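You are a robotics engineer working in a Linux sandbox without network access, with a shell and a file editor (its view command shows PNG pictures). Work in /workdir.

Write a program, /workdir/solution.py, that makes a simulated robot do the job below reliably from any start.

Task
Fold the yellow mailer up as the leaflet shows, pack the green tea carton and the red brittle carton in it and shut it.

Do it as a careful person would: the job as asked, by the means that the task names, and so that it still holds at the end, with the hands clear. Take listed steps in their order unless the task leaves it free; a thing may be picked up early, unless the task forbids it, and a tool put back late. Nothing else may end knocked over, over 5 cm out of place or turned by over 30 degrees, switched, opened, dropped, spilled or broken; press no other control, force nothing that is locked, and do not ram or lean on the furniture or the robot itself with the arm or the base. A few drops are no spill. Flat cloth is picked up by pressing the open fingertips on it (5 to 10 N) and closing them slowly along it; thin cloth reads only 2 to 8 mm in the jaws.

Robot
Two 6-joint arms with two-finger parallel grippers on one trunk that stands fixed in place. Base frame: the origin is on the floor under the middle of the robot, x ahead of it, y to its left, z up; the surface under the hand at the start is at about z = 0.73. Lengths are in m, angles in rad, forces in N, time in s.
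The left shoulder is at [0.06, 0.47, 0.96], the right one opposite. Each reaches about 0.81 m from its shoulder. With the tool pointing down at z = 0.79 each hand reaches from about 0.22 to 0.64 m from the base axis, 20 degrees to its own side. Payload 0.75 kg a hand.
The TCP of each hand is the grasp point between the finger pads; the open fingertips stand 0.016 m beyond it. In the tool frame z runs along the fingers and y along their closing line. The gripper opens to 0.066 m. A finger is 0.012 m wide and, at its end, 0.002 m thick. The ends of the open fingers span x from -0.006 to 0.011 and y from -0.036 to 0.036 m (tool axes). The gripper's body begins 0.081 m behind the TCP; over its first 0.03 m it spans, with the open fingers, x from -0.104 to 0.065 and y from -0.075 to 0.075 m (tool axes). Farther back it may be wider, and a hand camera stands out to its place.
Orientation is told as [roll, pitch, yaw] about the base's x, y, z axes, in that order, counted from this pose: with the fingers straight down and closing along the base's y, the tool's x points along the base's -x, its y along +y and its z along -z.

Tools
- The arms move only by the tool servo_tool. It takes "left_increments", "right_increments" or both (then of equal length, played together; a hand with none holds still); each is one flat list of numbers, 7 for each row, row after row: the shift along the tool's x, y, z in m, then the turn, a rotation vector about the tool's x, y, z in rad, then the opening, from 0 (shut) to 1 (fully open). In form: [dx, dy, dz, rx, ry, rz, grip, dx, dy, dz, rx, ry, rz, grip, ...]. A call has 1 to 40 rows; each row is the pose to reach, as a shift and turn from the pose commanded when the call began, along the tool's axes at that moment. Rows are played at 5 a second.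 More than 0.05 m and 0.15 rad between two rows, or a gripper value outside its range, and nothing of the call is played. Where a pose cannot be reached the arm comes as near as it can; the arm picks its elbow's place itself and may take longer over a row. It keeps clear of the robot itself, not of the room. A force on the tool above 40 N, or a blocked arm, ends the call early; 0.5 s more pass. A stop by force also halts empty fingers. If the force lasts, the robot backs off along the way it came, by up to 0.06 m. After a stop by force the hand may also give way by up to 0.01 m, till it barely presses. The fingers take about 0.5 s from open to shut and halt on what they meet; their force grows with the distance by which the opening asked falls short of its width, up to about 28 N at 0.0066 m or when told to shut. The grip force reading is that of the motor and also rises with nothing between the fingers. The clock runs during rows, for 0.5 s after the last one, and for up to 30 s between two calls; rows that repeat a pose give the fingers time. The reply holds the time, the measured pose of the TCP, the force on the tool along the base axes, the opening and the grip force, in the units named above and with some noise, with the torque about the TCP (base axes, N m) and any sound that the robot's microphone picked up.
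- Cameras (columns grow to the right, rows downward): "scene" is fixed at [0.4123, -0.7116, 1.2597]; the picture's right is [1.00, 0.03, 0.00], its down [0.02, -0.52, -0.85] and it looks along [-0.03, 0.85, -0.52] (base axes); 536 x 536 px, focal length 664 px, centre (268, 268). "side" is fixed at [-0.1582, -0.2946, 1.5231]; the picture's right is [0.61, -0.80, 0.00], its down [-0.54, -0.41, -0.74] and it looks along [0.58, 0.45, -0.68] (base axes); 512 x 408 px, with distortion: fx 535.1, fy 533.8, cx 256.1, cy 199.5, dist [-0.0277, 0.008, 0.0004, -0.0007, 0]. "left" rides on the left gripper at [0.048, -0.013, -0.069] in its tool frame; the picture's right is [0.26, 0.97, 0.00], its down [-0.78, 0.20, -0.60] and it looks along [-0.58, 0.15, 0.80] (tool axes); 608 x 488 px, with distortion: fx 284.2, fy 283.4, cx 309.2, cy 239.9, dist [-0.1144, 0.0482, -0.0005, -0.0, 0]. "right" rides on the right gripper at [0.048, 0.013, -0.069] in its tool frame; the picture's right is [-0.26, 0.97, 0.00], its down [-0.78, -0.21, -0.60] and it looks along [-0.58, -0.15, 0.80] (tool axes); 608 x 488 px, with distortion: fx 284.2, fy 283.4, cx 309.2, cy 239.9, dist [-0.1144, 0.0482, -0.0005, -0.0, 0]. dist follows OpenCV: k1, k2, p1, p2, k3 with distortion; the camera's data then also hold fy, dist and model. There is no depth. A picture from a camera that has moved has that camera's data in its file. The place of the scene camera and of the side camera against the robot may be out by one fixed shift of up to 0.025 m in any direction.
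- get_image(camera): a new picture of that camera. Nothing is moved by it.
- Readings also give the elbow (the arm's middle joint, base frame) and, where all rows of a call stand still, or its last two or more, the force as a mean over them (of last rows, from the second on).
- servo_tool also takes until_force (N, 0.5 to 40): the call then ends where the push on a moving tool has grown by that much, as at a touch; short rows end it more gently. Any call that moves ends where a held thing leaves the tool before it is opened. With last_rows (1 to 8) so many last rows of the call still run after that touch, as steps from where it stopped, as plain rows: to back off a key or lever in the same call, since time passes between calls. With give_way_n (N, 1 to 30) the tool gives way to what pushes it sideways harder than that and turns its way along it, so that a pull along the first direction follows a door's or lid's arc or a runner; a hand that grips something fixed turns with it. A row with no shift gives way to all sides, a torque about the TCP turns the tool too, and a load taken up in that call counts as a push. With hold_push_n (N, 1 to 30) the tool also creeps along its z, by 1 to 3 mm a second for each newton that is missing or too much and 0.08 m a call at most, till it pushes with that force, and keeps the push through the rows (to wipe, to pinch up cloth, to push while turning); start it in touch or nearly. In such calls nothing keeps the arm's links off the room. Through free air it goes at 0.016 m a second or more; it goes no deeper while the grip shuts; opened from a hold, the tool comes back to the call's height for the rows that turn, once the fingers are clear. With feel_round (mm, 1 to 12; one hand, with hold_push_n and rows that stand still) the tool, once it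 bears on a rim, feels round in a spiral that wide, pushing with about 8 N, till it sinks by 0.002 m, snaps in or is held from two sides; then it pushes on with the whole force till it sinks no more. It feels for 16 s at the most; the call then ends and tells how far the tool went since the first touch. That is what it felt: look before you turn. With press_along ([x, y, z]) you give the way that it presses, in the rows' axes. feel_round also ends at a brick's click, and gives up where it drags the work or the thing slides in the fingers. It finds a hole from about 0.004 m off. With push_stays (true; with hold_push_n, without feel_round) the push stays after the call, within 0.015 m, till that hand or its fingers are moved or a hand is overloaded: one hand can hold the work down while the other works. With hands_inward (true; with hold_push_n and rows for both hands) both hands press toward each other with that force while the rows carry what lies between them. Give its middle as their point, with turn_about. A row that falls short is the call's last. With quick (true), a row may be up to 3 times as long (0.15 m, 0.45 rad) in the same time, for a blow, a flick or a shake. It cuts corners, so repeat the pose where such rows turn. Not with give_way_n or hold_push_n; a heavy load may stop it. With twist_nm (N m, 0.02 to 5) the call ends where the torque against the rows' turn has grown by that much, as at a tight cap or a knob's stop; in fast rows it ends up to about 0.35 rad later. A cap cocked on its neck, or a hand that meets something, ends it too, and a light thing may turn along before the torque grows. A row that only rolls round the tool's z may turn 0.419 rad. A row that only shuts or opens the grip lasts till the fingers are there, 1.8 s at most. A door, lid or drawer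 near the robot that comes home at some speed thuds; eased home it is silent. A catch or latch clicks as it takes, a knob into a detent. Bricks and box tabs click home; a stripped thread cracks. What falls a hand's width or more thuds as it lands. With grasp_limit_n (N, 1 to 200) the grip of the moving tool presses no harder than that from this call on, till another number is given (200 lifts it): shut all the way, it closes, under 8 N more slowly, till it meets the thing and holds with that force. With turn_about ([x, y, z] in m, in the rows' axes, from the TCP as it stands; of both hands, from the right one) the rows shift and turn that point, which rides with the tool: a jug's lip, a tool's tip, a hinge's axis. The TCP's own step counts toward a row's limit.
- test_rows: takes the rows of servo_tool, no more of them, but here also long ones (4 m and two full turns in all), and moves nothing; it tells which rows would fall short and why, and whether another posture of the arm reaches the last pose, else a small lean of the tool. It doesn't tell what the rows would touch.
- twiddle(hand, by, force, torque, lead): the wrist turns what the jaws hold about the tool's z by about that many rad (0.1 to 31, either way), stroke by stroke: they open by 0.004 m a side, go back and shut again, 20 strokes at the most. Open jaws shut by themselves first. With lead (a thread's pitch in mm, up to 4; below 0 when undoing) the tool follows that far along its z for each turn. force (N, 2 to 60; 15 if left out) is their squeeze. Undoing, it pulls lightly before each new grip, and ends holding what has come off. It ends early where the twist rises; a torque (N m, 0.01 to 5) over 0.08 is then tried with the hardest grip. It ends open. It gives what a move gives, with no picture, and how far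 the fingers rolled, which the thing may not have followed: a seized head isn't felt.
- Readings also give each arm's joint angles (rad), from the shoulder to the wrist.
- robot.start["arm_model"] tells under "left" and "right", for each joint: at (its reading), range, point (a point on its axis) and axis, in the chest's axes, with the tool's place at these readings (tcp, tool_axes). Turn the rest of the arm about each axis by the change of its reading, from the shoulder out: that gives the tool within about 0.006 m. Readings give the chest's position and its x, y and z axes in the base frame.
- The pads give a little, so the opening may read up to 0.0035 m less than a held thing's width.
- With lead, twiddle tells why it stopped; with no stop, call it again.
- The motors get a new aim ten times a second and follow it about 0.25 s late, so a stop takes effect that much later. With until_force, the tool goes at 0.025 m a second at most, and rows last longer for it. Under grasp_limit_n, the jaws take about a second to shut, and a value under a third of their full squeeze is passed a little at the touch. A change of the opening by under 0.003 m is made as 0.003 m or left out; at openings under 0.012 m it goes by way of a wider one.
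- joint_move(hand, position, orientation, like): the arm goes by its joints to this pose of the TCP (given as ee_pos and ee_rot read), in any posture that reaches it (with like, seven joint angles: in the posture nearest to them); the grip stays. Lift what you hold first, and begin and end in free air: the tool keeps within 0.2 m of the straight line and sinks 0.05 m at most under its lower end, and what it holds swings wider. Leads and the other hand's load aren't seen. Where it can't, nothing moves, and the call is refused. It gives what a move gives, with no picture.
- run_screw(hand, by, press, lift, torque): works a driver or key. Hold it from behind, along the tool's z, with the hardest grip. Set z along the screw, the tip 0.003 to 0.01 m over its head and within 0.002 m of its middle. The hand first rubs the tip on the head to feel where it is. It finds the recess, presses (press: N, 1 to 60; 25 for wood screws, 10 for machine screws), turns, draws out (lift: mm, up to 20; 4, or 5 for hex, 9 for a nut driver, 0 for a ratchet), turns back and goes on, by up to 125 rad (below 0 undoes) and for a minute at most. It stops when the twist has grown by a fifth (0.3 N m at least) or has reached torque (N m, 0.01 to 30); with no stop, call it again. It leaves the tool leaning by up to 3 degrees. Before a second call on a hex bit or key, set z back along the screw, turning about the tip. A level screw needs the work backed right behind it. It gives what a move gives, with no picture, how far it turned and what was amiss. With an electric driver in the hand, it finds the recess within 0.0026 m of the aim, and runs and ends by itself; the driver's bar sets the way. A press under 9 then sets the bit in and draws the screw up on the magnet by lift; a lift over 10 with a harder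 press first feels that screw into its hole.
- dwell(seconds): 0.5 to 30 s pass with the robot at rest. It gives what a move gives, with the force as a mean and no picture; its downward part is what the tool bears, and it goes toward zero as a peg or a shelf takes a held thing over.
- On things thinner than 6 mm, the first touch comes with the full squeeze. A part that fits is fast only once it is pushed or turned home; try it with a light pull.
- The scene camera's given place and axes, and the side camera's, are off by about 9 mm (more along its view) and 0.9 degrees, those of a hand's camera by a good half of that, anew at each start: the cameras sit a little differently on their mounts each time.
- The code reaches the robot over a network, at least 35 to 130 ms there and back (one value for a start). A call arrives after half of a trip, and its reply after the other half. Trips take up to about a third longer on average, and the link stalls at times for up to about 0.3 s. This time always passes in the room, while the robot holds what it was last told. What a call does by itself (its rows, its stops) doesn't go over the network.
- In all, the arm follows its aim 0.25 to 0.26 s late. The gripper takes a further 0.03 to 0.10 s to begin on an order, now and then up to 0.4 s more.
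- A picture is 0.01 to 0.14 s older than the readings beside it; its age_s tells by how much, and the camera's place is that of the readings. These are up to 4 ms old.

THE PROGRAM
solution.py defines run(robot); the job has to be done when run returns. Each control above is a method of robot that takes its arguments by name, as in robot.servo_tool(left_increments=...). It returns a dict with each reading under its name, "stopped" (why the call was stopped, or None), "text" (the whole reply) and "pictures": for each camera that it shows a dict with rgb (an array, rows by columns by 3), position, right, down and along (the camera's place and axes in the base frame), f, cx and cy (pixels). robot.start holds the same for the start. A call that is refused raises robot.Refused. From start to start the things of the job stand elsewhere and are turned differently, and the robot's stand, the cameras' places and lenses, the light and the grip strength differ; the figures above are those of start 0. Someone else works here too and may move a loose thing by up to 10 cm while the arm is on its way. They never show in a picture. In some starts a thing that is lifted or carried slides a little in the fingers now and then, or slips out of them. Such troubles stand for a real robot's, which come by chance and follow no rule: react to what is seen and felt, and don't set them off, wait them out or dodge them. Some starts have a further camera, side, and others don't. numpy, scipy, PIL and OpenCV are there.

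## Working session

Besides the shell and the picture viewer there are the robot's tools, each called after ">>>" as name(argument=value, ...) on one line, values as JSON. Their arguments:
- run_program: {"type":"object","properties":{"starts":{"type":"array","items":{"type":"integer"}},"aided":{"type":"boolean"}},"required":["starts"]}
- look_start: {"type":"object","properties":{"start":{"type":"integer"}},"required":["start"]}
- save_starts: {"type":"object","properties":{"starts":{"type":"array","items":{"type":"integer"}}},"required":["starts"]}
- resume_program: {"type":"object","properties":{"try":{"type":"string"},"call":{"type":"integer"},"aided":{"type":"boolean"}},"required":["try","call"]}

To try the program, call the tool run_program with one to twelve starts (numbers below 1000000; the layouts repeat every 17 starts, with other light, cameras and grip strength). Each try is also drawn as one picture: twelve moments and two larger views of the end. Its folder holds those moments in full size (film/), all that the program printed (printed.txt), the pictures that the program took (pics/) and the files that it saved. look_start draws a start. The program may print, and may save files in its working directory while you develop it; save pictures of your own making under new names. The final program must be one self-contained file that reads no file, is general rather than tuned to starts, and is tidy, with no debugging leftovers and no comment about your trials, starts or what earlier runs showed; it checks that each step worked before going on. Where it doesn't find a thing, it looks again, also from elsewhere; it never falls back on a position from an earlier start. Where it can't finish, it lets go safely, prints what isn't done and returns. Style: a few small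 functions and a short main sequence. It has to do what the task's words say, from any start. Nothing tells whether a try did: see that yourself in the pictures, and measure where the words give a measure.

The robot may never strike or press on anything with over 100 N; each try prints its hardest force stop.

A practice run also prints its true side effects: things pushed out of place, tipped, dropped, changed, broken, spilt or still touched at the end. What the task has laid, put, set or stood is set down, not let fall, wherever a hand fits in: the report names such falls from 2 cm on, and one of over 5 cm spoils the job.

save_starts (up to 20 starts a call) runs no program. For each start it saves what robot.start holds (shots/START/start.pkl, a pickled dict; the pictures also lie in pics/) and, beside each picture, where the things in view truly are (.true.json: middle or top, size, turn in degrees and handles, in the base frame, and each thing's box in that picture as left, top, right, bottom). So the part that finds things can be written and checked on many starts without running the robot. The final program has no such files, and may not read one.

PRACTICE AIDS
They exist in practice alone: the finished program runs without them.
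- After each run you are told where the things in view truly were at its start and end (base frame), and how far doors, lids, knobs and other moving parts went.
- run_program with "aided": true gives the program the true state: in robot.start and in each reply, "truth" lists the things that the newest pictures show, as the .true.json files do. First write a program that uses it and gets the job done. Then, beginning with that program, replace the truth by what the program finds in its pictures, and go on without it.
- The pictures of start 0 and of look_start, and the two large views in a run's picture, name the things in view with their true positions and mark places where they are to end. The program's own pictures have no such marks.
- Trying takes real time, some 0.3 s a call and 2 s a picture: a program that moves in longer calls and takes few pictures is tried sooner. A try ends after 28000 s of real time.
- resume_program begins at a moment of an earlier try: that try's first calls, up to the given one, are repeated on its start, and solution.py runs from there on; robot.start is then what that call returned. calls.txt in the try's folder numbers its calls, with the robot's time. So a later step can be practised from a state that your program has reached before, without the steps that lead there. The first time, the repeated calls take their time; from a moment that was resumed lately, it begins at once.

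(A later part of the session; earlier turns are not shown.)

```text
truly, parts that move: yellow mailer left back ear turns from 90 (shut) to 0 (open) degrees: 0 at the start, -4.3 to 159.7 on the way, 89.5 at the end; yellow mailer left wall top turns from 90 (shut) to 0 (open) degrees: 0 at the start, 0 to 96 on the way, 94.4 at the end; yellow mailer left inner wall turns from 90 (shut) to 0 (open) degrees: 0 at the start, 0 to 109.2 on the way, 85 at the end; yellow mailer left outer wall turns from 90 (shut) to 0 (open) degrees: -0 at the start, -0.4 to 90.4 on the way, 89.6 at the end; yellow mailer right front ear turns from 90 (shut) to 0 (open) degrees: -0 at the start, -35.2 to 148.1 on the way, 89.5 at the end; yellow mailer left lid wing turns from 90 (shut) to 0 (open) degrees: -0 at the start, -24.1 to 92.7 on the way, 89 at the end; yellow mailer right outer wall turns from 90 (shut) to 0 (open) degrees: -0 at the start, -0 to 90.4 on the way, 89.6 at the end; yellow mailer right wall top turns from 90 (shut) to 0 (open) degrees: 0 at the start, -0.4 to 94.1 on the way, 94 at the end

start 37: the program ran to its end; ended at 696 s after 359 calls; force stops 1, the hardest at 48 N; side effects: none; picture: runs/053_start37/film.png
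truly, at the start (base frame, m): yellow mailer middle [0.303, 0.122, 0.731], turned -88.0 degrees; green tea carton middle [0.513, 0.45, 0.739], turned 78.0 degrees; yellow mailer inside top [0.307, 0.122, 0.733], turned -88.0 degrees; red brittle carton middle [0.407, -0.177, 0.738], turned 84.0 degrees; yellow mailer right outer wall middle [0.307, -0.004, 0.731], turned to -0.0 degrees (shut 90.0, open 0.0); yellow mailer right back ear middle [0.394, 0.01, 0.731], turned to 0.0 degrees (shut 90.0, open 0.0); yellow mailer right wall top middle [0.308, -0.04, 0.731], turned to 0.0 degrees (shut 90.0, open 0.0); yellow mailer right inner wall middle [0.309, -0.075, 0.731], turned to 0.0 degrees (shut 90.0, open 0.0); yellow mailer right front ear middle [0.219, 0.005, 0.731], turned to -0.0 degrees (shut 90.0, open 0.0); yellow mailer right lid wing middle [0.483, 0.022, 0.731], turned to 0.0 degrees (shut 90.0, open 0.0); yellow mailer back wall middle [0.392, 0.125, 0.731], turned to -0.0 degrees (shut 90.0, open 0.0); yellow mailer lid middle [0.479, 0.128, 0.731], turned to -0.0 degrees (shut 90.0, open 0.0); yellow mailer front wall middle [0.214, 0.119, 0.731], turned to 0.0 degrees (shut 90.0, open 0.0); yellow mailer left inner wall middle [0.296, 0.319, 0.731], turned to 0.0 degrees (shut 90.0, open 0.0); yellow mailer left back ear middle [0.387, 0.24, 0.731], turned to 0.0 degrees (shut 90.0, open 0.0); yellow mailer tuck flap middle [0.563, 0.13, 0.731], turned to -0.0 degrees (shut 90.0, open 0.0)
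truly, at the end (base frame, m): yellow mailer middle [0.254, 0.032, 0.732], turned -75.0 degrees; green tea carton middle [0.273, 0.045, 0.742], turned -68.0 degrees; yellow mailer inside top [0.258, 0.033, 0.733], turned -75.0 degrees; red brittle carton middle [0.268, 0.057, 0.76], turned -68.0 degrees; yellow mailer right lid wing middle [0.285, -0.047, 0.834], turned to 83.2 degrees (shut 90.0, open 0.0); yellow mailer right wall top middle [0.277, -0.055, 0.796], turned to 93.9 degrees (shut 90.0, open 0.0); yellow mailer tuck flap middle [0.232, 0.027, 0.9], turned to 49.4 degrees (shut 90.0, open 0.0); yellow mailer lid middle [0.284, 0.04, 0.845], turned to 27.3 degrees (shut 90.0, open 0.0); yellow mailer right outer wall middle [0.278, -0.058, 0.764], turned to 89.6 degrees (shut 90.0, open 0.0); yellow mailer right inner wall middle [0.276, -0.051, 0.764], turned to 85.4 degrees (shut 90.0, open 0.0); yellow mailer back wall middle [0.309, 0.047, 0.764], turned to 90.3 degrees (shut 90.0, open 0.0); yellow mailer left lid wing middle [0.242, 0.117, 0.834], turned to 83.2 degrees (shut 90.0, open 0.0); banded mug middle [0.389, -0.325, 0.77], turned -174.0 degrees; yellow mailer front wall middle [0.2, 0.018, 0.764], turned to 90.0 degrees (shut 90.0, open 0.0); yellow mailer left wall top middle [0.231, 0.12, 0.796], turned to 94.9 degrees (shut 90.0, open 0.0); banded cup middle [0.282, -0.324, 0.762], turned -174.0 degrees
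truly, parts that move: yellow mailer right outer wall turns from 90 (shut) to 0 (open) degrees: -0 at the start, -0 to 90.4 on the way, 89.6 at the end; yellow mailer right back ear turns from 90 (shut) to 0 (open) degrees: 0 at the start, -10.5 to 155.1 on the way, 89.5 at the end; yellow mailer right wall top turns from 90 (shut) to 0 (open) degrees: 0 at the start, -0.5 to 93.9 on the way, 93.9 at the end; yellow mailer right inner wall turns from 90 (shut) to 0 (open) degrees: 0 at the start, 0 to 110.2 on the way, 85.4 at the end; yellow mailer right front ear turns from 90 (shut) to 0 (open) degrees: -0 at the start, -32 to 148.8 on the way, 89.5 at the end; yellow mailer right lid wing turns from 90 (shut) to 0 (open) degrees: 0 at the start, -20.2 to 93.2 on the way, 83.2 at the end; yellow mailer back wall turns from 90 (shut) to 0 (open) degrees: -0 at the start, -0 to 141.2 on the way, 90.3 at the end; yellow mailer lid turns from 90 (shut) to 0 (open) degrees: -0 at the start, -6.6 to 77.7 on the way, 27.3 at the end

start 38: the program ran to its end; ended at 630 s after 304 calls; force stops 0; side effects: none; picture: runs/053_start38/film.png
truly, at the start (base frame, m): yellow mailer middle [0.328, 0.17, 0.731], turned -83.0 degrees; green tea carton middle [0.412, 0.495, 0.739], turned 140.0 degrees; yellow mailer inside top [0.332, 0.171, 0.733], turned -83.0 degrees; red brittle carton middle [0.463, -0.147, 0.738], turned -22.0 degrees; yellow mailer right inner wall middle [0.35, -0.025, 0.731], turned to 0.0 degrees (shut 90.0, open 0.0); yellow mailer right wall top middle [0.346, 0.01, 0.731], turned to 0.0 degrees (shut 90.0, open 0.0); yellow mailer right outer wall middle [0.342, 0.045, 0.731], turned to -0.0 degrees (shut 90.0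, open 0.0); yellow mailer left inner wall middle [0.305, 0.366, 0.731], turned to 0.0 degrees (shut 90.0, open 0.0); yellow mailer left wall top middle [0.309, 0.331, 0.731], turned to 0.0 degrees (shut 90.0, open 0.0); yellow mailer right back ear middle [0.428, 0.066, 0.731], turned to 0.0 degrees (shut 90.0, open 0.0); yellow mailer right front ear middle [0.254, 0.046, 0.731], turned to -0.0 degrees (shut 90.0, open 0.0); yellow mailer left outer wall middle [0.314, 0.296, 0.731], turned to -0.0 degrees (shut 90.0, open 0.0); yellow mailer left back ear middle [0.402, 0.295, 0.731], turned to 0.0 degrees (shut 90.0, open 0.0); yellow mailer left front ear middle [0.228, 0.275, 0.731], turned to -0.0 degrees (shut 90.0, open 0.0); yellow mailer right lid wing middle [0.515, 0.085, 0.731], turned to 0.0 degrees (shut 90.0, open 0.0); yellow mailer back wall middle [0.417, 0.181, 0.731], turned to -0.0 degrees (shut 90.0, open 0.0)
truly, at the end (base frame, m): yellow mailer middle [0.368, 0.037, 0.731], turned -89.0 degrees; yellow mailer left wall top middle [0.366, 0.127, 0.796], turned to 94.5 degrees (shut 90.0, open 0.0); yellow mailer right wall top middle [0.37, -0.053, 0.796], turned to 93.5 degrees (shut 90.0, open 0.0); yellow mailer left outer wall middle [0.366, 0.131, 0.764], turned to 89.6 degrees (shut 90.0, open 0.0); yellow mailer right outer wall middle [0.37, -0.056, 0.764], turned to 89.6 degrees (shut 90.0, open 0.0); yellow mailer left lid wing middle [0.367, 0.12, 0.77], turned to 89.0 degrees (shut 90.0, open 0.0); yellow mailer right lid wing middle [0.371, -0.045, 0.77], turned to 89.0 degrees (shut 90.0, open 0.0); yellow mailer left inner wall middle [0.366, 0.124, 0.764], turned to 84.8 degrees (shut 90.0, open 0.0); yellow mailer right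 inner wall middle [0.37, -0.049, 0.764], turned to 85.9 degrees (shut 90.0, open 0.0); banded mug middle [0.389, -0.325, 0.77], turned -174.0 degrees; banded cup middle [0.282, -0.324, 0.762], turned -174.0 degrees; yellow mailer lid middle [0.368, 0.037, 0.794], turned to 91.1 degrees (shut 90.0, open 0.0); yellow mailer tuck flap middle [0.314, 0.036, 0.763], turned to 88.5 degrees (shut 90.0, open 0.0); yellow mailer front wall middle [0.311, 0.036, 0.764], turned to 89.2 degrees (shut 90.0, open 0.0); yellow mailer back wall middle [0.424, 0.039, 0.764], turned to 91.2 degrees (shut 90.0, open 0.0); brass spoon middle [0.49, -0.32, 0.744], turned -90.0 degrees
truly, parts that move: yellow mailer right inner wall turns from 90 (shut) to 0 (open) degrees: 0 at the start, 0 to 108.8 on the way, 85.9 at the end; yellow mailer right wall top turns from 90 (shut) to 0 (open) degrees: 0 at the start, -0.5 to 93.5 on the way, 93.5 at the end; yellow mailer right outer wall turns from 90 (shut) to 0 (open) degrees: -0 at the start, -0 to 90.4 on the way, 89.6 at the end; yellow mailer left inner wall turns from 90 (shut) to 0 (open) degrees: 0 at the start, 0 to 108.8 on the way, 84.8 at the end; yellow mailer left wall top turns from 90 (shut) to 0 (open) degrees: 0 at the start, 0 to 96 on the way, 94.5 at the end; yellow mailer right back ear turns from 90 (shut) to 0 (open) degrees: 0 at the start, -3.7 to 155.2 on the way, 89.5 at the end; yellow mailer right front ear turns from 90 (shut) to 0 (open) degrees: -0 at the start, -43.1 to 151 on the way, 89.5 at the end; yellow mailer left outer wall turns from 90 (shut) to 0 (open) degrees: -0 at the start, -0.3 to 90.4 on the way, 89.6 at the end

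start 39: the program ran to its end; ended at 866 s after 472 calls; force stops 0; side effects: none; picture: runs/053_start39/film.png
truly, at the start (base frame, m): yellow mailer middle [0.274, 0.15, 0.731], turned -122.0 degrees; green tea carton middle [0.24, 0.523, 0.739], turned 169.0 degrees; yellow mailer inside top [0.278, 0.148, 0.733], turned -122.0 degrees; red brittle carton middle [0.3, -0.122, 0.738], turned 178.0 degrees; yellow mailer right back ear middle [0.287, 0.006, 0.731], turned to 0.0 degrees (shut 90.0, open 0.0); yellow mailer right outer wall middle [0.207, 0.043, 0.731], turned to -0.0 degrees (shut 90.0, open 0.0); yellow mailer right lid wing middle [0.368, -0.034, 0.731], turned to 0.0 degrees (shut 90.0, open 0.0); yellow mailer right wall top middle [0.188, 0.013, 0.731], turned to 0.0 degrees (shut 90.0, open 0.0); yellow mailer back wall middle [0.35, 0.102, 0.731], turned to -0.0 degrees (shut 90.0, open 0.0); yellow mailer right inner wall middle [0.17, -0.017, 0.731], turned to 0.0 degrees (shut 90.0, open 0.0); yellow mailer lid middle [0.424, 0.056, 0.731], turned to -0.0 degrees (shut 90.0, open 0.0); yellow mailer left inner wall middle [0.379, 0.317, 0.731], turned to 0.0 degrees (shut 90.0, open 0.0); yellow mailer left wall top middle [0.36, 0.287, 0.731], turned to 0.0 degrees (shut 90.0, open 0.0); yellow mailer front wall middle [0.199, 0.197, 0.731], turned to 0.0 degrees (shut 90.0, open 0.0); yellow mailer left front ear middle [0.261, 0.294, 0.731], turned to -0.0 degrees (shut 90.0, open 0.0); yellow mailer tuck flap middle [0.495, 0.012, 0.731], turned to -0.0 degrees (shut 90.0, open 0.0)
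truly, at the end (base frame, m): yellow mailer middle [0.362, 0.061, 0.731], turned -94.0 degrees; green tea carton middle [0.243, 0.521, 0.739], turned 119.0 degrees; yellow mailer inside top [0.366, 0.061, 0.733], turned -94.0 degrees; red brittle carton middle [0.331, -0.116, 0.738], turned -90.0 degrees; yellow mailer right lid wing middle [0.411, -0.049, 0.852], turned to 0.9 degrees (shut 90.0, open 0.0); yellow mailer right wall top middle [0.355, -0.029, 0.797], turned to 89.5 degrees (shut 90.0, open 0.0); yellow mailer left lid wing middle [0.427, 0.162, 0.852], turned to 0.6 degrees (shut 90.0, open 0.0); yellow mailer right outer wall middle [0.355, -0.032, 0.764], turned to 89.6 degrees (shut 90.0, open 0.0); yellow mailer tuck flap middle [0.421, 0.057, 0.935], turned to 0.0 degrees (shut 90.0, open 0.0); yellow mailer right inner wall middle [0.356, -0.025, 0.765], turned to 89.8 degrees (shut 90.0, open 0.0); yellow mailer lid middle [0.42, 0.057, 0.851], turned to -0.9 degrees (shut 90.0, open 0.0); yellow mailer left wall top middle [0.369, 0.151, 0.797], turned to 89.3 degrees (shut 90.0, open 0.0); banded mug middle [0.339, -0.274, 0.77], turned -174.0 degrees; yellow mailer left outer wall middle [0.369, 0.154, 0.764], turned to 89.6 degrees (shut 90.0, open 0.0); yellow mailer left front ear middle [0.338, 0.153, 0.763], turned to 89.5 degrees (shut 90.0, open 0.0); yellow mailer left inner wall middle [0.368, 0.147, 0.765], turned to 90.1 degrees (shut 90.0, open 0.0)
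truly, parts that move: yellow mailer right back ear turns from 90 (shut) to 0 (open) degrees: 0 at the start, -10.5 to 159.3 on the way, 89.5 at the end; yellow mailer right outer wall turns from 90 (shut) to 0 (open) degrees: -0 at the start, -0 to 90.4 on the way, 89.6 at the end; yellow mailer right lid wing turns from 90 (shut) to 0 (open) degrees: 0 at the start, -7.8 to 1.5 on the way, 0.9 at the end; yellow mailer right wall top turns from 90 (shut) to 0 (open) degrees: 0 at the start, -0.5 to 89.6 on the way, 89.5 at the end; yellow mailer back wall turns from 90 (shut) to 0 (open) degrees: -0 at the start, -0 to 141.3 on the way, 89.9 at the end; yellow mailer right inner wall turns from 90 (shut) to 0 (open) degrees: 0 at the start, 0 to 109.3 on the way, 89.8 at the end; yellow mailer lid turns from 90 (shut) to 0 (open) degrees: -0 at the start, -1.5 to 4.3 on the way, -0.9 at the end; yellow mailer left inner wall turns from 90 (shut) to 0 (open) degrees: 0 at the start, 0 to 110.9 on the way, 90.1 at the end

start 41: the program ran to its end; ended at 727 s after 357 calls; force stops 0; side effects: none; picture: runs/053_start41/film.png
truly, at the start (base frame, m): yellow mailer middle [0.402, 0.142, 0.731], turned -75.0 degrees; green tea carton middle [0.455, 0.462, 0.739], turned 60.0 degrees; yellow mailer inside top [0.406, 0.143, 0.733], turned -75.0 degrees; red brittle carton middle [0.383, -0.189, 0.738], turned -31.0 degrees; yellow mailer right front ear middle [0.348, 0.008, 0.731], turned to -0.0 degrees (shut 90.0, open 0.0); yellow mailer left wall top middle [0.359, 0.298, 0.731], turned to 0.0 degrees (shut 90.0, open 0.0); yellow mailer left outer wall middle [0.369, 0.263, 0.731], turned to -0.0 degrees (shut 90.0, open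 0.0); yellow mailer left inner wall middle [0.35, 0.332, 0.731], turned to 0.0 degrees (shut 90.0, open 0.0); yellow mailer left back ear middle [0.456, 0.276, 0.731], turned to 0.0 degrees (shut 90.0, open 0.0); yellow mailer right wall top middle [0.445, -0.014, 0.731], turned to 0.0 degrees (shut 90.0, open 0.0); yellow mailer right outer wall middle [0.436, 0.02, 0.731], turned to -0.0 degrees (shut 90.0, open 0.0); yellow mailer right inner wall middle [0.455, -0.048, 0.731], turned to 0.0 degrees (shut 90.0, open 0.0); yellow mailer left front ear middle [0.287, 0.229, 0.731], turned to -0.0 degrees (shut 90.0, open 0.0); yellow mailer front wall middle [0.317, 0.118, 0.731], turned to 0.0 degrees (shut 90.0, open 0.0); yellow mailer left lid wing middle [0.544, 0.291, 0.731], turned to -0.0 degrees (shut 90.0, open 0.0); yellow mailer back wall middle [0.488, 0.165, 0.731], turned to -0.0 degrees (shut 90.0, open 0.0)
truly, at the end (base frame, m): yellow mailer middle [0.339, 0.054, 0.731], turned -78.0 degrees; green tea carton middle [0.337, 0.048, 0.742], turned -78.0 degrees; yellow mailer inside top [0.343, 0.055, 0.733], turned -78.0 degrees; red brittle carton middle [0.323, 0.053, 0.76], turned 101.0 degrees; yellow mailer right lid wing middle [0.36, -0.026, 0.826], turned to 87.2 degrees (shut 90.0, open 0.0); yellow mailer right wall top middle [0.358, -0.034, 0.796], turned to 93.9 degrees (shut 90.0, open 0.0); yellow mailer tuck flap middle [0.3, 0.046, 0.885], turned to 49.0 degrees (shut 90.0, open 0.0); yellow mailer right outer wall middle [0.358, -0.037, 0.764], turned to 89.6 degrees (shut 90.0, open 0.0); yellow mailer right inner wall middle [0.357, -0.03, 0.764], turned to 85.5 degrees (shut 90.0, open 0.0); yellow mailer lid middle [0.361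, 0.059, 0.84], turned to 37.9 degrees (shut 90.0, open 0.0); yellow mailer left lid wing middle [0.325, 0.136, 0.826], turned to 87.3 degrees (shut 90.0, open 0.0); yellow mailer left wall top middle [0.32, 0.142, 0.796], turned to 94.1 degrees (shut 90.0, open 0.0); yellow mailer front wall middle [0.283, 0.042, 0.764], turned to 89.8 degrees (shut 90.0, open 0.0); yellow mailer left outer wall middle [0.319, 0.146, 0.764], turned to 89.6 degrees (shut 90.0, open 0.0); yellow mailer left inner wall middle [0.321, 0.139, 0.764], turned to 85.3 degrees (shut 90.0, open 0.0); yellow mailer back wall middle [0.394, 0.066, 0.764], turned to 89.8 degrees (shut 90.0, open 0.0)
truly, parts that move: yellow mailer right front ear turns from 90 (shut) to 0 (open) degrees: -0 at the start, -41.8 to 150.7 on the way, 89.5 at the end; yellow mailer left wall top turns from 90 (shut) to 0 (open) degrees: 0 at the start, 0 to 95.8 on the way, 94.1 at the end; yellow mailer left outer wall turns from 90 (shut) to 0 (open) degrees: -0 at the start, -0.4 to 90.4 on the way, 89.6 at the end; yellow mailer left inner wall turns from 90 (shut) to 0 (open) degrees: 0 at the start, 0 to 110.2 on the way, 85.3 at the end; yellow mailer left back ear turns from 90 (shut) to 0 (open) degrees: 0 at the start, -9.4 to 157.7 on the way, 89.5 at the end; yellow mailer right wall top turns from 90 (shut) to 0 (open) degrees: 0 at the start, -0.5 to 95.4 on the way, 93.9 at the end; yellow mailer right outer wall turns from 90 (shut) to 0 (open) degrees: -0 at the start, -0 to 90.4 on the way, 89.6 at the end; yellow mailer right inner wall turns from 90 (shut) to 0 (open) degrees: 0 at the start, 0 to 109.9 on the way, 85.5 at the end

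start 42: the program ran to its end; ended at 286 s after 203 calls; force stops 0; side effects: none; picture: runs/053_start42/film.png
truly, at the start (base frame, m): yellow mailer middle [0.325, 0.131, 0.731], turned -118.0 degrees; green tea carton middle [0.439, 0.43, 0.739], turned 14.0 degrees; yellow mailer inside top [0.329, 0.129, 0.733], turned -118.0 degrees; red brittle carton middle [0.325, -0.198, 0.738], turned 170.0 degrees; yellow mailer right wall top middle [0.25, -0.012, 0.731], turned to 0.0 degrees (shut 90.0, open 0.0); yellow mailer right inner wall middle [0.234, -0.044, 0.731], turned to 0.0 degrees (shut 90.0, open 0.0); yellow mailer right outer wall middle [0.267, 0.019, 0.731], turned to -0.0 degrees (shut 90.0, open 0.0); yellow mailer right back ear middle [0.35, -0.012, 0.731], turned to 0.0 degrees (shut 90.0, open 0.0); yellow mailer left inner wall middle [0.417, 0.306, 0.731], turned to 0.0 degrees (shut 90.0, open 0.0); yellow mailer right front ear middle [0.194, 0.07, 0.731], turned to -0.0 degrees (shut 90.0, open 0.0); yellow mailer right lid wing middle [0.433, -0.045, 0.731], turned to 0.0 degrees (shut 90.0, open 0.0); yellow mailer left wall top middle [0.4, 0.274, 0.731], turned to 0.0 degrees (shut 90.0, open 0.0); yellow mailer back wall middle [0.404, 0.09, 0.731], turned to -0.0 degrees (shut 90.0, open 0.0); yellow mailer left outer wall middle [0.384, 0.243, 0.731], turned to -0.0 degrees (shut 90.0, open 0.0); yellow mailer left front ear middle [0.301, 0.273, 0.731], turned to -0.0 degrees (shut 90.0, open 0.0); yellow mailer left back ear middle [0.456, 0.192, 0.731], turned to 0.0 degrees (shut 90.0, open 0.0)
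truly, at the end (base frame, m): yellow mailer middle [0.334, 0.121, 0.734], turned -96.0 degrees; green tea carton middle [0.387, 0.501, 0.739], turned 0.0 degrees; yellow mailer inside top [0.338, 0.121, 0.735], turned -96.0 degrees; red brittle carton middle [0.56, -0.137, 0.738], turned 180.0 degrees; yellow mailer left inner wall middle [0.355, 0.317, 0.734], turned to -0.0 degrees (shut 90.0, open 0.0); yellow mailer left wall top middle [0.351, 0.282, 0.734], turned to 0.1 degrees (shut 90.0, open 0.0); yellow mailer right inner wall middle [0.314, -0.075, 0.734], turned to -0.0 degrees (shut 90.0, open 0.0); yellow mailer left outer wall middle [0.347, 0.247, 0.734], turned to 0.0 degrees (shut 90.0, open 0.0); yellow mailer right wall top middle [0.317, -0.04, 0.734], turned to 0.1 degrees (shut 90.0, open 0.0); yellow mailer left front ear middle [0.259, 0.245, 0.737], turned to 0.0 degrees (shut 90.0, open 0.0); yellow mailer right outer wall middle [0.321, -0.004, 0.734], turned to 0.0 degrees (shut 90.0, open 0.0); yellow mailer left back ear middle [0.433, 0.226, 0.732], turned to 0.0 degrees (shut 90.0, open 0.0); yellow mailer right back ear middle [0.409, -0.002, 0.732], turned to 0.0 degrees (shut 90.0, open 0.0); banded mug middle [0.389, -0.324, 0.77], turned -174.0 degrees; yellow mailer right front ear middle [0.235, 0.016, 0.737], turned to 0.0 degrees (shut 90.0, open 0.0); banded cup middle [0.282, -0.324, 0.762], turned -174.0 degrees
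truly, parts that move: yellow mailer right wall top turns from 90 (shut) to 0 (open) degrees: 0 at the start, 0 to 0.1 on the way, 0.1 at the end; yellow mailer right inner wall turns from 90 (shut) to 0 (open) degrees: 0 at the start, 0 to 0 on the way, -0 at the end; yellow mailer right outer wall turns from 90 (shut) to 0 (open) degrees: -0 at the start, -0 to -0 on the way, 0 at the end; yellow mailer right back ear turns from 90 (shut) to 0 (open) degrees: 0 at the start, 0 to 0 on the way, 0 at the end; yellow mailer left inner wall turns from 90 (shut) to 0 (open) degrees: 0 at the start, 0 to 0 on the way, -0 at the end; yellow mailer right front ear turns from 90 (shut) to 0 (open) degrees: -0 at the start, -0 to -0 on the way, 0 at the end; yellow mailer right lid wing turns from 90 (shut) to 0 (open) degrees: 0 at the start, -0.1 to 0 on the way, -0.1 at the end; yellow mailer left wall top turns from 90 (shut) to 0 (open) degrees: 0 at the start, 0 to 0.2 on the way, 0.1 at the end

start 43: the program ran to its end; ended at 641 s after 312 calls; force stops 0; side effects: none; picture: runs/053_start43/film.png
truly, at the start (base frame, m): yellow mailer middle [0.336, 0.109, 0.731], turned -79.0 degrees; green tea carton middle [0.443, 0.508, 0.739], turned 117.0 degrees; yellow mailer inside top [0.34, 0.11, 0.733], turned -79.0 degrees; red brittle carton middle [0.402, -0.184, 0.738], turned 43.0 degrees; yellow mailer right wall top middle [0.367, -0.049, 0.731], turned to 0.0 degrees (shut 90.0, open 0.0); yellow mailer right outer wall middle [0.361, -0.014, 0.731], turned to -0.0 degrees (shut 90.0, open 0.0); yellow mailer right inner wall middle [0.374, -0.084, 0.731], turned to 0.0 degrees (shut 90.0, open 0.0); yellow mailer right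 front ear middle [0.272, -0.02, 0.731], turned to -0.0 degrees (shut 90.0, open 0.0); yellow mailer right back ear middle [0.444, 0.013, 0.731], turned to 0.0 degrees (shut 90.0, open 0.0); yellow mailer front wall middle [0.249, 0.093, 0.731], turned to 0.0 degrees (shut 90.0, open 0.0); yellow mailer left inner wall middle [0.299, 0.303, 0.731], turned to 0.0 degrees (shut 90.0, open 0.0); yellow mailer back wall middle [0.424, 0.127, 0.731], turned to -0.0 degrees (shut 90.0, open 0.0); yellow mailer left wall top middle [0.305, 0.268, 0.731], turned to 0.0 degrees (shut 90.0, open 0.0); yellow mailer left back ear middle [0.4, 0.239, 0.731], turned to 0.0 degrees (shut 90.0, open 0.0); yellow mailer right lid wing middle [0.53, 0.039, 0.731], turned to 0.0 degrees (shut 90.0, open 0.0); yellow mailer left outer wall middle [0.312, 0.233, 0.731], turned to -0.0 degrees (shut 90.0, open 0.0)
truly, at the end (base frame, m): yellow mailer right wall top middle [0.362, -0.055, 0.796], turned to 93.5 degrees (shut 90.0, open 0.0); yellow mailer left wall top middle [0.36, 0.126, 0.796], turned to 94.2 degrees (shut 90.0, open 0.0); yellow mailer right outer wall middle [0.362, -0.058, 0.764], turned to 89.6 degrees (shut 90.0, open 0.0); yellow mailer right lid wing middle [0.363, -0.047, 0.77], turned to 89.0 degrees (shut 90.0, open 0.0); yellow mailer left outer wall middle [0.36, 0.129, 0.764], turned to 89.6 degrees (shut 90.0, open 0.0); yellow mailer right inner wall middle [0.362, -0.051, 0.764], turned to 85.8 degrees (shut 90.0, open 0.0); yellow mailer left lid wing middle [0.361, 0.118, 0.77], turned to 89.0 degrees (shut 90.0, open 0.0); yellow mailer left inner wall middle [0.36, 0.122, 0.764], turned to 85.2 degrees (shut 90.0, open 0.0); banded mug middle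 [0.389, -0.324, 0.77], turned -174.0 degrees; banded cup middle [0.282, -0.324, 0.762], turned -174.0 degrees; yellow mailer lid middle [0.361, 0.036, 0.794], turned to 90.9 degrees (shut 90.0, open 0.0); yellow mailer front wall middle [0.304, 0.035, 0.764], turned to 89.2 degrees (shut 90.0, open 0.0); yellow mailer back wall middle [0.417, 0.036, 0.764], turned to 91.2 degrees (shut 90.0, open 0.0); brass spoon middle [0.49, -0.32, 0.744], turned -90.0 degrees; cup tray middle [0.34, -0.37, 0.738], turned -90.0 degrees; spoon rest middle [0.511, -0.321, 0.735], turned -90.0 degrees
truly, parts that move: yellow mailer right wall top turns from 90 (shut) to 0 (open) degrees: 0 at the start, -0.4 to 93.6 on the way, 93.5 at the end; yellow mailer right outer wall turns from 90 (shut) to 0 (open) degrees: -0 at the start, -0 to 90.4 on the way, 89.6 at the end; yellow mailer right inner wall turns from 90 (shut) to 0 (open) degrees: 0 at the start, 0 to 107.8 on the way, 85.8 at the end; yellow mailer right front ear turns from 90 (shut) to 0 (open) degrees: -0 at the start, -35.9 to 148.3 on the way, 89.5 at the end; yellow mailer right back ear turns from 90 (shut) to 0 (open) degrees: 0 at the start, -9.5 to 158.3 on the way, 89.5 at the end; yellow mailer front wall turns from 90 (shut) to 0 (open) degrees: 0 at the start, 0 to 149 on the way, 89.2 at the end; yellow mailer left inner wall turns from 90 (shut) to 0 (open) degrees: 0 at the start, 0 to 109.7 on the way, 85.2 at the end; yellow mailer back wall turns from 90 (shut) to 0 (open) degrees: -0 at the start, -0 to 140.8 on the way, 91.2 at the end

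start 46: the program ran to its end; ended at 657 s after 339 calls; force stops 0; side effects: none; picture: runs/053_start46/film.png
truly, at the start (base frame, m): yellow mailer middle [0.421, 0.152, 0.731], turned -57.0 degrees; green tea carton middle [0.372, 0.458, 0.739], turned -3.0 degrees; yellow mailer inside top [0.425, 0.154, 0.733], turned -57.0 degrees; red brittle carton middle [0.379, -0.187, 0.738], turned 64.0 degrees; yellow mailer right front ear middle [0.41, 0.008, 0.731], turned to -0.0 degrees (shut 90.0, open 0.0); yellow mailer front wall middle [0.347, 0.104, 0.731], turned to 0.0 degrees (shut 90.0, open 0.0); yellow mailer right outer wall middle [0.49, 0.046, 0.731], turned to -0.0 degrees (shut 90.0, open 0.0); yellow mailer right wall top middle [0.509, 0.016, 0.731], turned to 0.0 degrees (shut 90.0, open 0.0); yellow mailer right inner wall middle [0.528, -0.013, 0.731], turned to 0.0 degrees (shut 90.0, open 0.0); yellow mailer left inner wall middle [0.314, 0.318, 0.731], turned to 0.0 degrees (shut 90.0, open 0.0); yellow mailer left wall top middle [0.333, 0.288, 0.731], turned to 0.0 degrees (shut 90.0, open 0.0); yellow mailer left back ear middle [0.433, 0.296, 0.731], turned to 0.0 degrees (shut 90.0, open 0.0); yellow mailer left outer wall middle [0.353, 0.258, 0.731], turned to -0.0 degrees (shut 90.0, open 0.0); yellow mailer left front ear middle [0.285, 0.201, 0.731], turned to -0.0 degrees (shut 90.0, open 0.0); banded cup middle [0.382, -0.324, 0.762], turned -174.0 degrees; yellow mailer left lid wing middle [0.512, 0.337, 0.731], turned to -0.0 degrees (shut 90.0, open 0.0)
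truly, at the end (base frame, m): yellow mailer right wall top middle [0.37, -0.066, 0.796], turned to 92.6 degrees (shut 90.0, open 0.0); yellow mailer left wall top middle [0.369, 0.115, 0.796], turned to 94.6 degrees (shut 90.0, open 0.0); yellow mailer right outer wall middle [0.37, -0.069, 0.764], turned to 89.6 degrees (shut 90.0, open 0.0); yellow mailer left outer wall middle [0.369, 0.118, 0.764], turned to 89.6 degrees (shut 90.0, open 0.0); yellow mailer right lid wing middle [0.371, -0.058, 0.771], turned to 89.0 degrees (shut 90.0, open 0.0); yellow mailer left lid wing middle [0.37, 0.107, 0.771], turned to 89.0 degrees (shut 90.0, open 0.0); yellow mailer right inner wall middle [0.37, -0.062, 0.764], turned to 86.8 degrees (shut 90.0, open 0.0); yellow mailer left inner wall middle [0.369, 0.111, 0.764], turned to 84.7 degrees (shut 90.0, open 0.0); banded cup middle [0.382, -0.324, 0.762], turned -174.0 degrees; yellow mailer lid middle [0.37, 0.024, 0.795], turned to 90.8 degrees (shut 90.0, open 0.0); banded mug middle [0.489, -0.325, 0.77], turned -174.0 degrees; yellow mailer tuck flap middle [0.315, 0.024, 0.764], turned to 88.8 degrees (shut 90.0, open 0.0); yellow mailer front wall middle [0.312, 0.024, 0.764], turned to 89.2 degrees (shut 90.0, open 0.0); yellow mailer back wall middle [0.425, 0.025, 0.764], turned to 91.2 degrees (shut 90.0, open 0.0); cup tray middle [0.44, -0.37, 0.738], turned -90.0 degrees; banded cup middle [0.382, -0.417, 0.762], turned 177.0 degrees
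truly, parts that move: yellow mailer right front ear turns from 90 (shut) to 0 (open) degrees: -0 at the start, -32.2 to 149.5 on the way, 89.5 at the end; yellow mailer front wall turns from 90 (shut) to 0 (open) degrees: 0 at the start, 0 to 148.2 on the way, 89.2 at the end; yellow mailer right outer wall turns from 90 (shut) to 0 (open) degrees: -0 at the start, -0.4 to 90.4 on the way, 89.6 at the end; yellow mailer right wall top turns from 90 (shut) to 0 (open) degrees: 0 at the start, -0.5 to 92.6 on the way, 92.6 at the end; yellow mailer right inner wall turns from 90 (shut) to 0 (open) degrees: 0 at the start, 0 to 110.5 on the way, 86.8 at the end; yellow mailer left inner wall turns from 90 (shut) to 0 (open) degrees: 0 at the start, 0 to 109.7 on the way, 84.7 at the end; yellow mailer left wall top turns from 90 (shut) to 0 (open) degrees: 0 at the start, 0 to 96 on the way, 94.6 at the end; yellow mailer left back ear turns from 90 (shut) to 0 (open) degrees: 0 at the start, -10.6 to 159.2 on the way, 89.5 at the end

start 48: the program ran to its end; ended at 636 s after 294 calls; force stops 0; side effects: none; picture: runs/053_start48/film.png
truly, at the start (base frame, m): yellow mailer middle [0.247, 0.186, 0.731], turned -84.0 degrees; green tea carton middle [0.479, 0.446, 0.739], turned 92.0 degrees; yellow mailer inside top [0.251, 0.187, 0.733], turned -84.0 degrees; red brittle carton middle [0.436, -0.113, 0.738], turned 25.0 degrees; yellow mailer right wall top middle [0.263, 0.025, 0.731], turned to 0.0 degrees (shut 90.0, open 0.0); yellow mailer right outer wall middle [0.26, 0.061, 0.731], turned to -0.0 degrees (shut 90.0, open 0.0); yellow mailer right inner wall middle [0.267, -0.01, 0.731], turned to 0.0 degrees (shut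 90.0, open 0.0); yellow mailer right back ear middle [0.346, 0.08, 0.731], turned to 0.0 degrees (shut 90.0, open 0.0); yellow mailer right front ear middle [0.171, 0.063, 0.731], turned to -0.0 degrees (shut 90.0, open 0.0); yellow mailer right lid wing middle [0.434, 0.098, 0.731], turned to 0.0 degrees (shut 90.0, open 0.0); yellow mailer back wall middle [0.336, 0.195, 0.731], turned to -0.0 degrees (shut 90.0, open 0.0); yellow mailer left inner wall middle [0.228, 0.382, 0.731], turned to 0.0 degrees (shut 90.0, open 0.0); yellow mailer front wall middle [0.159, 0.178, 0.731], turned to 0.0 degrees (shut 90.0, open 0.0); yellow mailer left wall top middle [0.232, 0.347, 0.731], turned to 0.0 degrees (shut 90.0, open 0.0); yellow mailer left back ear middle [0.323, 0.309, 0.731], turned to 0.0 degrees (shut 90.0, open 0.0); yellow mailer left outer wall middle [0.235, 0.312, 0.731], turned to -0.0 degrees (shut 90.0, open 0.0)
truly, at the end (base frame, m): yellow mailer middle [0.361, 0.038, 0.732], turned -86.0 degrees; green tea carton middle [0.354, 0.028, 0.743], turned -86.0 degrees; yellow mailer inside top [0.365, 0.038, 0.733], turned -86.0 degrees; red brittle carton middle [0.344, 0.036, 0.761], turned 93.0 degrees; yellow mailer right wall top middle [0.368, -0.052, 0.796], turned to 91.2 degrees (shut 90.0, open 0.0); yellow mailer left wall top middle [0.354, 0.128, 0.796], turned to 94.8 degrees (shut 90.0, open 0.0); banded mug middle [0.339, -0.274, 0.77], turned -174.0 degrees; yellow mailer right outer wall middle [0.368, -0.055, 0.764], turned to 89.6 degrees (shut 90.0, open 0.0); yellow mailer left outer wall middle [0.354, 0.131, 0.764], turned to 89.6 degrees (shut 90.0, open 0.0); yellow mailer right lid wing middle [0.368, -0.044, 0.77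], turned to 89.0 degrees (shut 90.0, open 0.0); yellow mailer left lid wing middle [0.356, 0.12, 0.77], turned to 89.0 degrees (shut 90.0, open 0.0); yellow mailer right inner wall middle [0.368, -0.048, 0.764], turned to 88.2 degrees (shut 90.0, open 0.0); yellow mailer left inner wall middle [0.355, 0.124, 0.764], turned to 84.6 degrees (shut 90.0, open 0.0); yellow mailer right back ear middle [0.399, -0.049, 0.762], turned to 89.5 degrees (shut 90.0, open 0.0); yellow mailer left back ear middle [0.385, 0.13, 0.762], turned to 89.5 degrees (shut 90.0, open 0.0); brass spoon middle [0.44, -0.27, 0.744], turned -90.0 degrees
truly, parts that move: yellow mailer right wall top turns from 90 (shut) to 0 (open) degrees: 0 at the start, -0.5 to 91.2 on the way, 91.2 at the end; yellow mailer right outer wall turns from 90 (shut) to 0 (open) degrees: -0 at the start, -0 to 90.4 on the way, 89.6 at the end; yellow mailer right inner wall turns from 90 (shut) to 0 (open) degrees: 0 at the start, 0 to 109.2 on the way, 88.2 at the end; yellow mailer right back ear turns from 90 (shut) to 0 (open) degrees: 0 at the start, -12.9 to 157.3 on the way, 89.5 at the end; yellow mailer right front ear turns from 90 (shut) to 0 (open) degrees: -0 at the start, -42.2 to 147.9 on the way, 89.5 at the end; yellow mailer right lid wing turns from 90 (shut) to 0 (open) degrees: 0 at the start, -21.8 to 89 on the way, 89 at the end; yellow mailer back wall turns from 90 (shut) to 0 (open) degrees: -0 at the start, -0 to 142.3 on the way, 91.2 at the end; yellow mailer left inner wall turns from 90 (shut) to 0 (open) degrees: 0 at the start, 0 to 106.8 on the way, 84.6 at the end

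start 49: the program ran to its end; ended at 692 s after 353 calls; force stops 0; side effects: none; picture: runs/053_start49/film.png
truly, at the start (base frame, m): yellow mailer middle [0.307, 0.098, 0.731], turned -73.0 degrees; green tea carton middle [0.341, 0.451, 0.739], turned 115.0 degrees; yellow mailer inside top [0.311, 0.1, 0.733], turned -73.0 degrees; red brittle carton middle [0.55, -0.12, 0.738], turned 117.0 degrees; yellow mailer left inner wall middle [0.249, 0.287, 0.731], turned to 0.0 degrees (shut 90.0, open 0.0); yellow mailer left wall top middle [0.259, 0.253, 0.731], turned to 0.0 degrees (shut 90.0, open 0.0); yellow mailer left back ear middle [0.357, 0.234, 0.731], turned to 0.0 degrees (shut 90.0, open 0.0); yellow mailer left outer wall middle [0.27, 0.219, 0.731], turned to -0.0 degrees (shut 90.0, open 0.0); yellow mailer right front ear middle [0.257, -0.037, 0.731], turned to -0.0 degrees (shut 90.0, open 0.0); yellow mailer left lid wing middle [0.445, 0.252, 0.731], turned to -0.0 degrees (shut 90.0, open 0.0); yellow mailer right outer wall middle [0.344, -0.022, 0.731], turned to -0.0 degrees (shut 90.0, open 0.0); yellow mailer right wall top middle [0.355, -0.056, 0.731], turned to 0.0 degrees (shut 90.0, open 0.0); yellow mailer right inner wall middle [0.365, -0.09, 0.731], turned to 0.0 degrees (shut 90.0, open 0.0); yellow mailer front wall middle [0.222, 0.072, 0.731], turned to 0.0 degrees (shut 90.0, open 0.0); yellow mailer left front ear middle [0.189, 0.182, 0.731], turned to -0.0 degrees (shut 90.0, open 0.0); yellow mailer right back ear middle [0.425, 0.014, 0.731], turned to 0.0 degrees (shut 90.0, open 0.0)
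truly, at the end (base frame, m): yellow mailer right wall top middle [0.371, -0.054, 0.796], turned to 93.2 degrees (shut 90.0, open 0.0); yellow mailer left wall top middle [0.355, 0.126, 0.796], turned to 94.8 degrees (shut 90.0, open 0.0); yellow mailer right outer wall middle [0.371, -0.057, 0.764], turned to 89.6 degrees (shut 90.0, open 0.0); yellow mailer right lid wing middle [0.371, -0.046, 0.771], turned to 89.0 degrees (shut 90.0, open 0.0); yellow mailer left outer wall middle [0.355, 0.129, 0.764], turned to 89.6 degrees (shut 90.0, open 0.0); yellow mailer right inner wall middle [0.37, -0.05, 0.764], turned to 86.2 degrees (shut 90.0, open 0.0); yellow mailer left lid wing middle [0.357, 0.118, 0.771], turned to 89.0 degrees (shut 90.0, open 0.0); yellow mailer left inner wall middle [0.356, 0.122, 0.764], turned to 84.6 degrees (shut 90.0, open 0.0); banded mug middle [0.389, -0.325, 0.77], turned -174.0 degrees; yellow mailer lid middle [0.363, 0.036, 0.795], turned to 90.7 degrees (shut 90.0, open 0.0); banded cup middle [0.282, -0.324, 0.762], turned -174.0 degrees; yellow mailer tuck flap middle [0.309, 0.031, 0.764], turned to 89.0 degrees (shut 90.0, open 0.0); yellow mailer front wall middle [0.306, 0.031, 0.764], turned to 89.2 degrees (shut 90.0, open 0.0); yellow mailer back wall middle [0.419, 0.04, 0.764], turned to 91.2 degrees (shut 90.0, open 0.0); brass spoon middle [0.49, -0.32, 0.744], turned -90.0 degrees; spoon rest middle [0.511, -0.321, 0.735], turned -90.0 degrees
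truly, parts that move: yellow mailer left inner wall turns from 90 (shut) to 0 (open) degrees: 0 at the start, 0 to 108.1 on the way, 84.6 at the end; yellow mailer left wall top turns from 90 (shut) to 0 (open) degrees: 0 at the start, 0 to 95.9 on the way, 94.8 at the end; yellow mailer left back ear turns from 90 (shut) to 0 (open) degrees: 0 at the start, -10.8 to 157.9 on the way, 89.5 at the end; yellow mailer left outer wall turns from 90 (shut) to 0 (open) degrees: -0 at the start, -0.2 to 90.4 on the way, 89.6 at the end; yellow mailer right front ear turns from 90 (shut) to 0 (open) degrees: -0 at the start, -32.8 to 147.1 on the way, 89.5 at the end; yellow mailer left lid wing turns from 90 (shut) to 0 (open) degrees: -0 at the start, -23.5 to 89 on the way, 89 at the end; yellow mailer right outer wall turns from 90 (shut) to 0 (open) degrees: -0 at the start, -0 to 90.4 on the way, 89.6 at the end; yellow mailer right wall top turns from 90 (shut) to 0 (open) degrees: 0 at the start, -0.5 to 93.2 on the way, 93.2 at the end
```

```bash
cd /workdir; ./ov 053; python3 an10.py 053 | cut -c1-150 | head -8
```

```text
== 34: (6:lt) [6] the left tabs have not clicked home. [6] the left tabs have not clicked home. [6] the left tabs have not clicked home. DONE
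== 35: [1] the right hand cannot reach [ 0.554 -0.114  0.753]. DONE
== 36: (10:lt) [10] stopped in row 8 (right hand): the held thing left the tool; (10:lt) DONE
== 37: (6:lt) (6:lt) [12] stopped in row 4 (right hand): the force on the tool passed  [12] the wing is not in the fingers. [12] the wings are not in the fingers. [12] a pose is out of reach. NOT DONE shut the lid
== 38: (6:lt) DONE
== 39: (6:lt) [6] the left tabs have not clicked home. [6] the left tabs have not clicked home. [6] the left tabs have not clicked home. [8] the red brittle carton is not in the fingers. [9] a pose is out of reach. [9] a pose is out of reach. [9] a pose is out of reach. [9] a pose is out of reach. NOT DONE pack the green carton
== 41: (6:lt) [12] the wings are not inside. [12] the wings are not in the fingers. [12] the wings are not in the fingers. [12] a pose is out of reach. NOT DONE shut the lid
== 42: [3] the lid has not come up. [3] the lid has not come up. [3] the lid has not come up. [3] the lid has not come up. NOT DONE lift the lid
== 43: (6:lt) (6:lt) DONE
== 46: [3] the right hand cannot reach [0.497 0.039 0.744]. DONE
== 48: (7:lt) DONE
== 49: [3] the lid has not come up. DONE
34 l play [5 8 8 2 2 3] sag [  0 -13  -8   2   1   2] noise [2 3 2 4 4 4] xyz [-0.1 -0.1  0.9] [2.7 1.5 2. ] [158]
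34 r play [ 5 11  8  4  2  7] sag [  0 -19  -8   1   0   0] noise [2 2 2 5 4 4] xyz [0.5 0.  0. ] [1.4 0.9 3.5] 
35 l play [3 8 8 2 0 4] sag [  1 -14  -8   3   0   0] noise [3 3 4 6 4 7] xyz [-0.3  0.5  0.4] [1.9 1.8 2.7] []
35 r play [ 4 12 10  2  3  6] sag [  1 -20  -9   0   0   0] noise [2 3 3 5 4 7] xyz [ 0.3 -0.1 -0.7] [1.4 1.1 1.2] 
36 l play [4 9 9 2 0 5] sag [  2 -14  -5   0   0   2] noise [3 4 4 6 4 5] xyz [0.5 0.  0.7] [2.  1.4 1.8] [250]
36 r play [ 3 12  6  4  2  5] sag [  0 -19  -6   2  -1  -1] noise [2 4 5 5 3 8] xyz [0.5 0.2 0.3] [1.7 1.3 2.8] 
37 l play [4 7 6 5 2 6] sag [  1 -15  -5   2   1  -1] noise [2 3 4 5 4 6] xyz [0.5 0.1 0.6] [2.5 2.8 3. ] [162, 163, 305]
37 r play [ 3 12  9  3  2  6] sag [  1 -18  -9   2   0   0] noise [3 4 4 5 4 5] xyz [ 0.  -0.2  0.2] [3.  1.9 2.4] 
```

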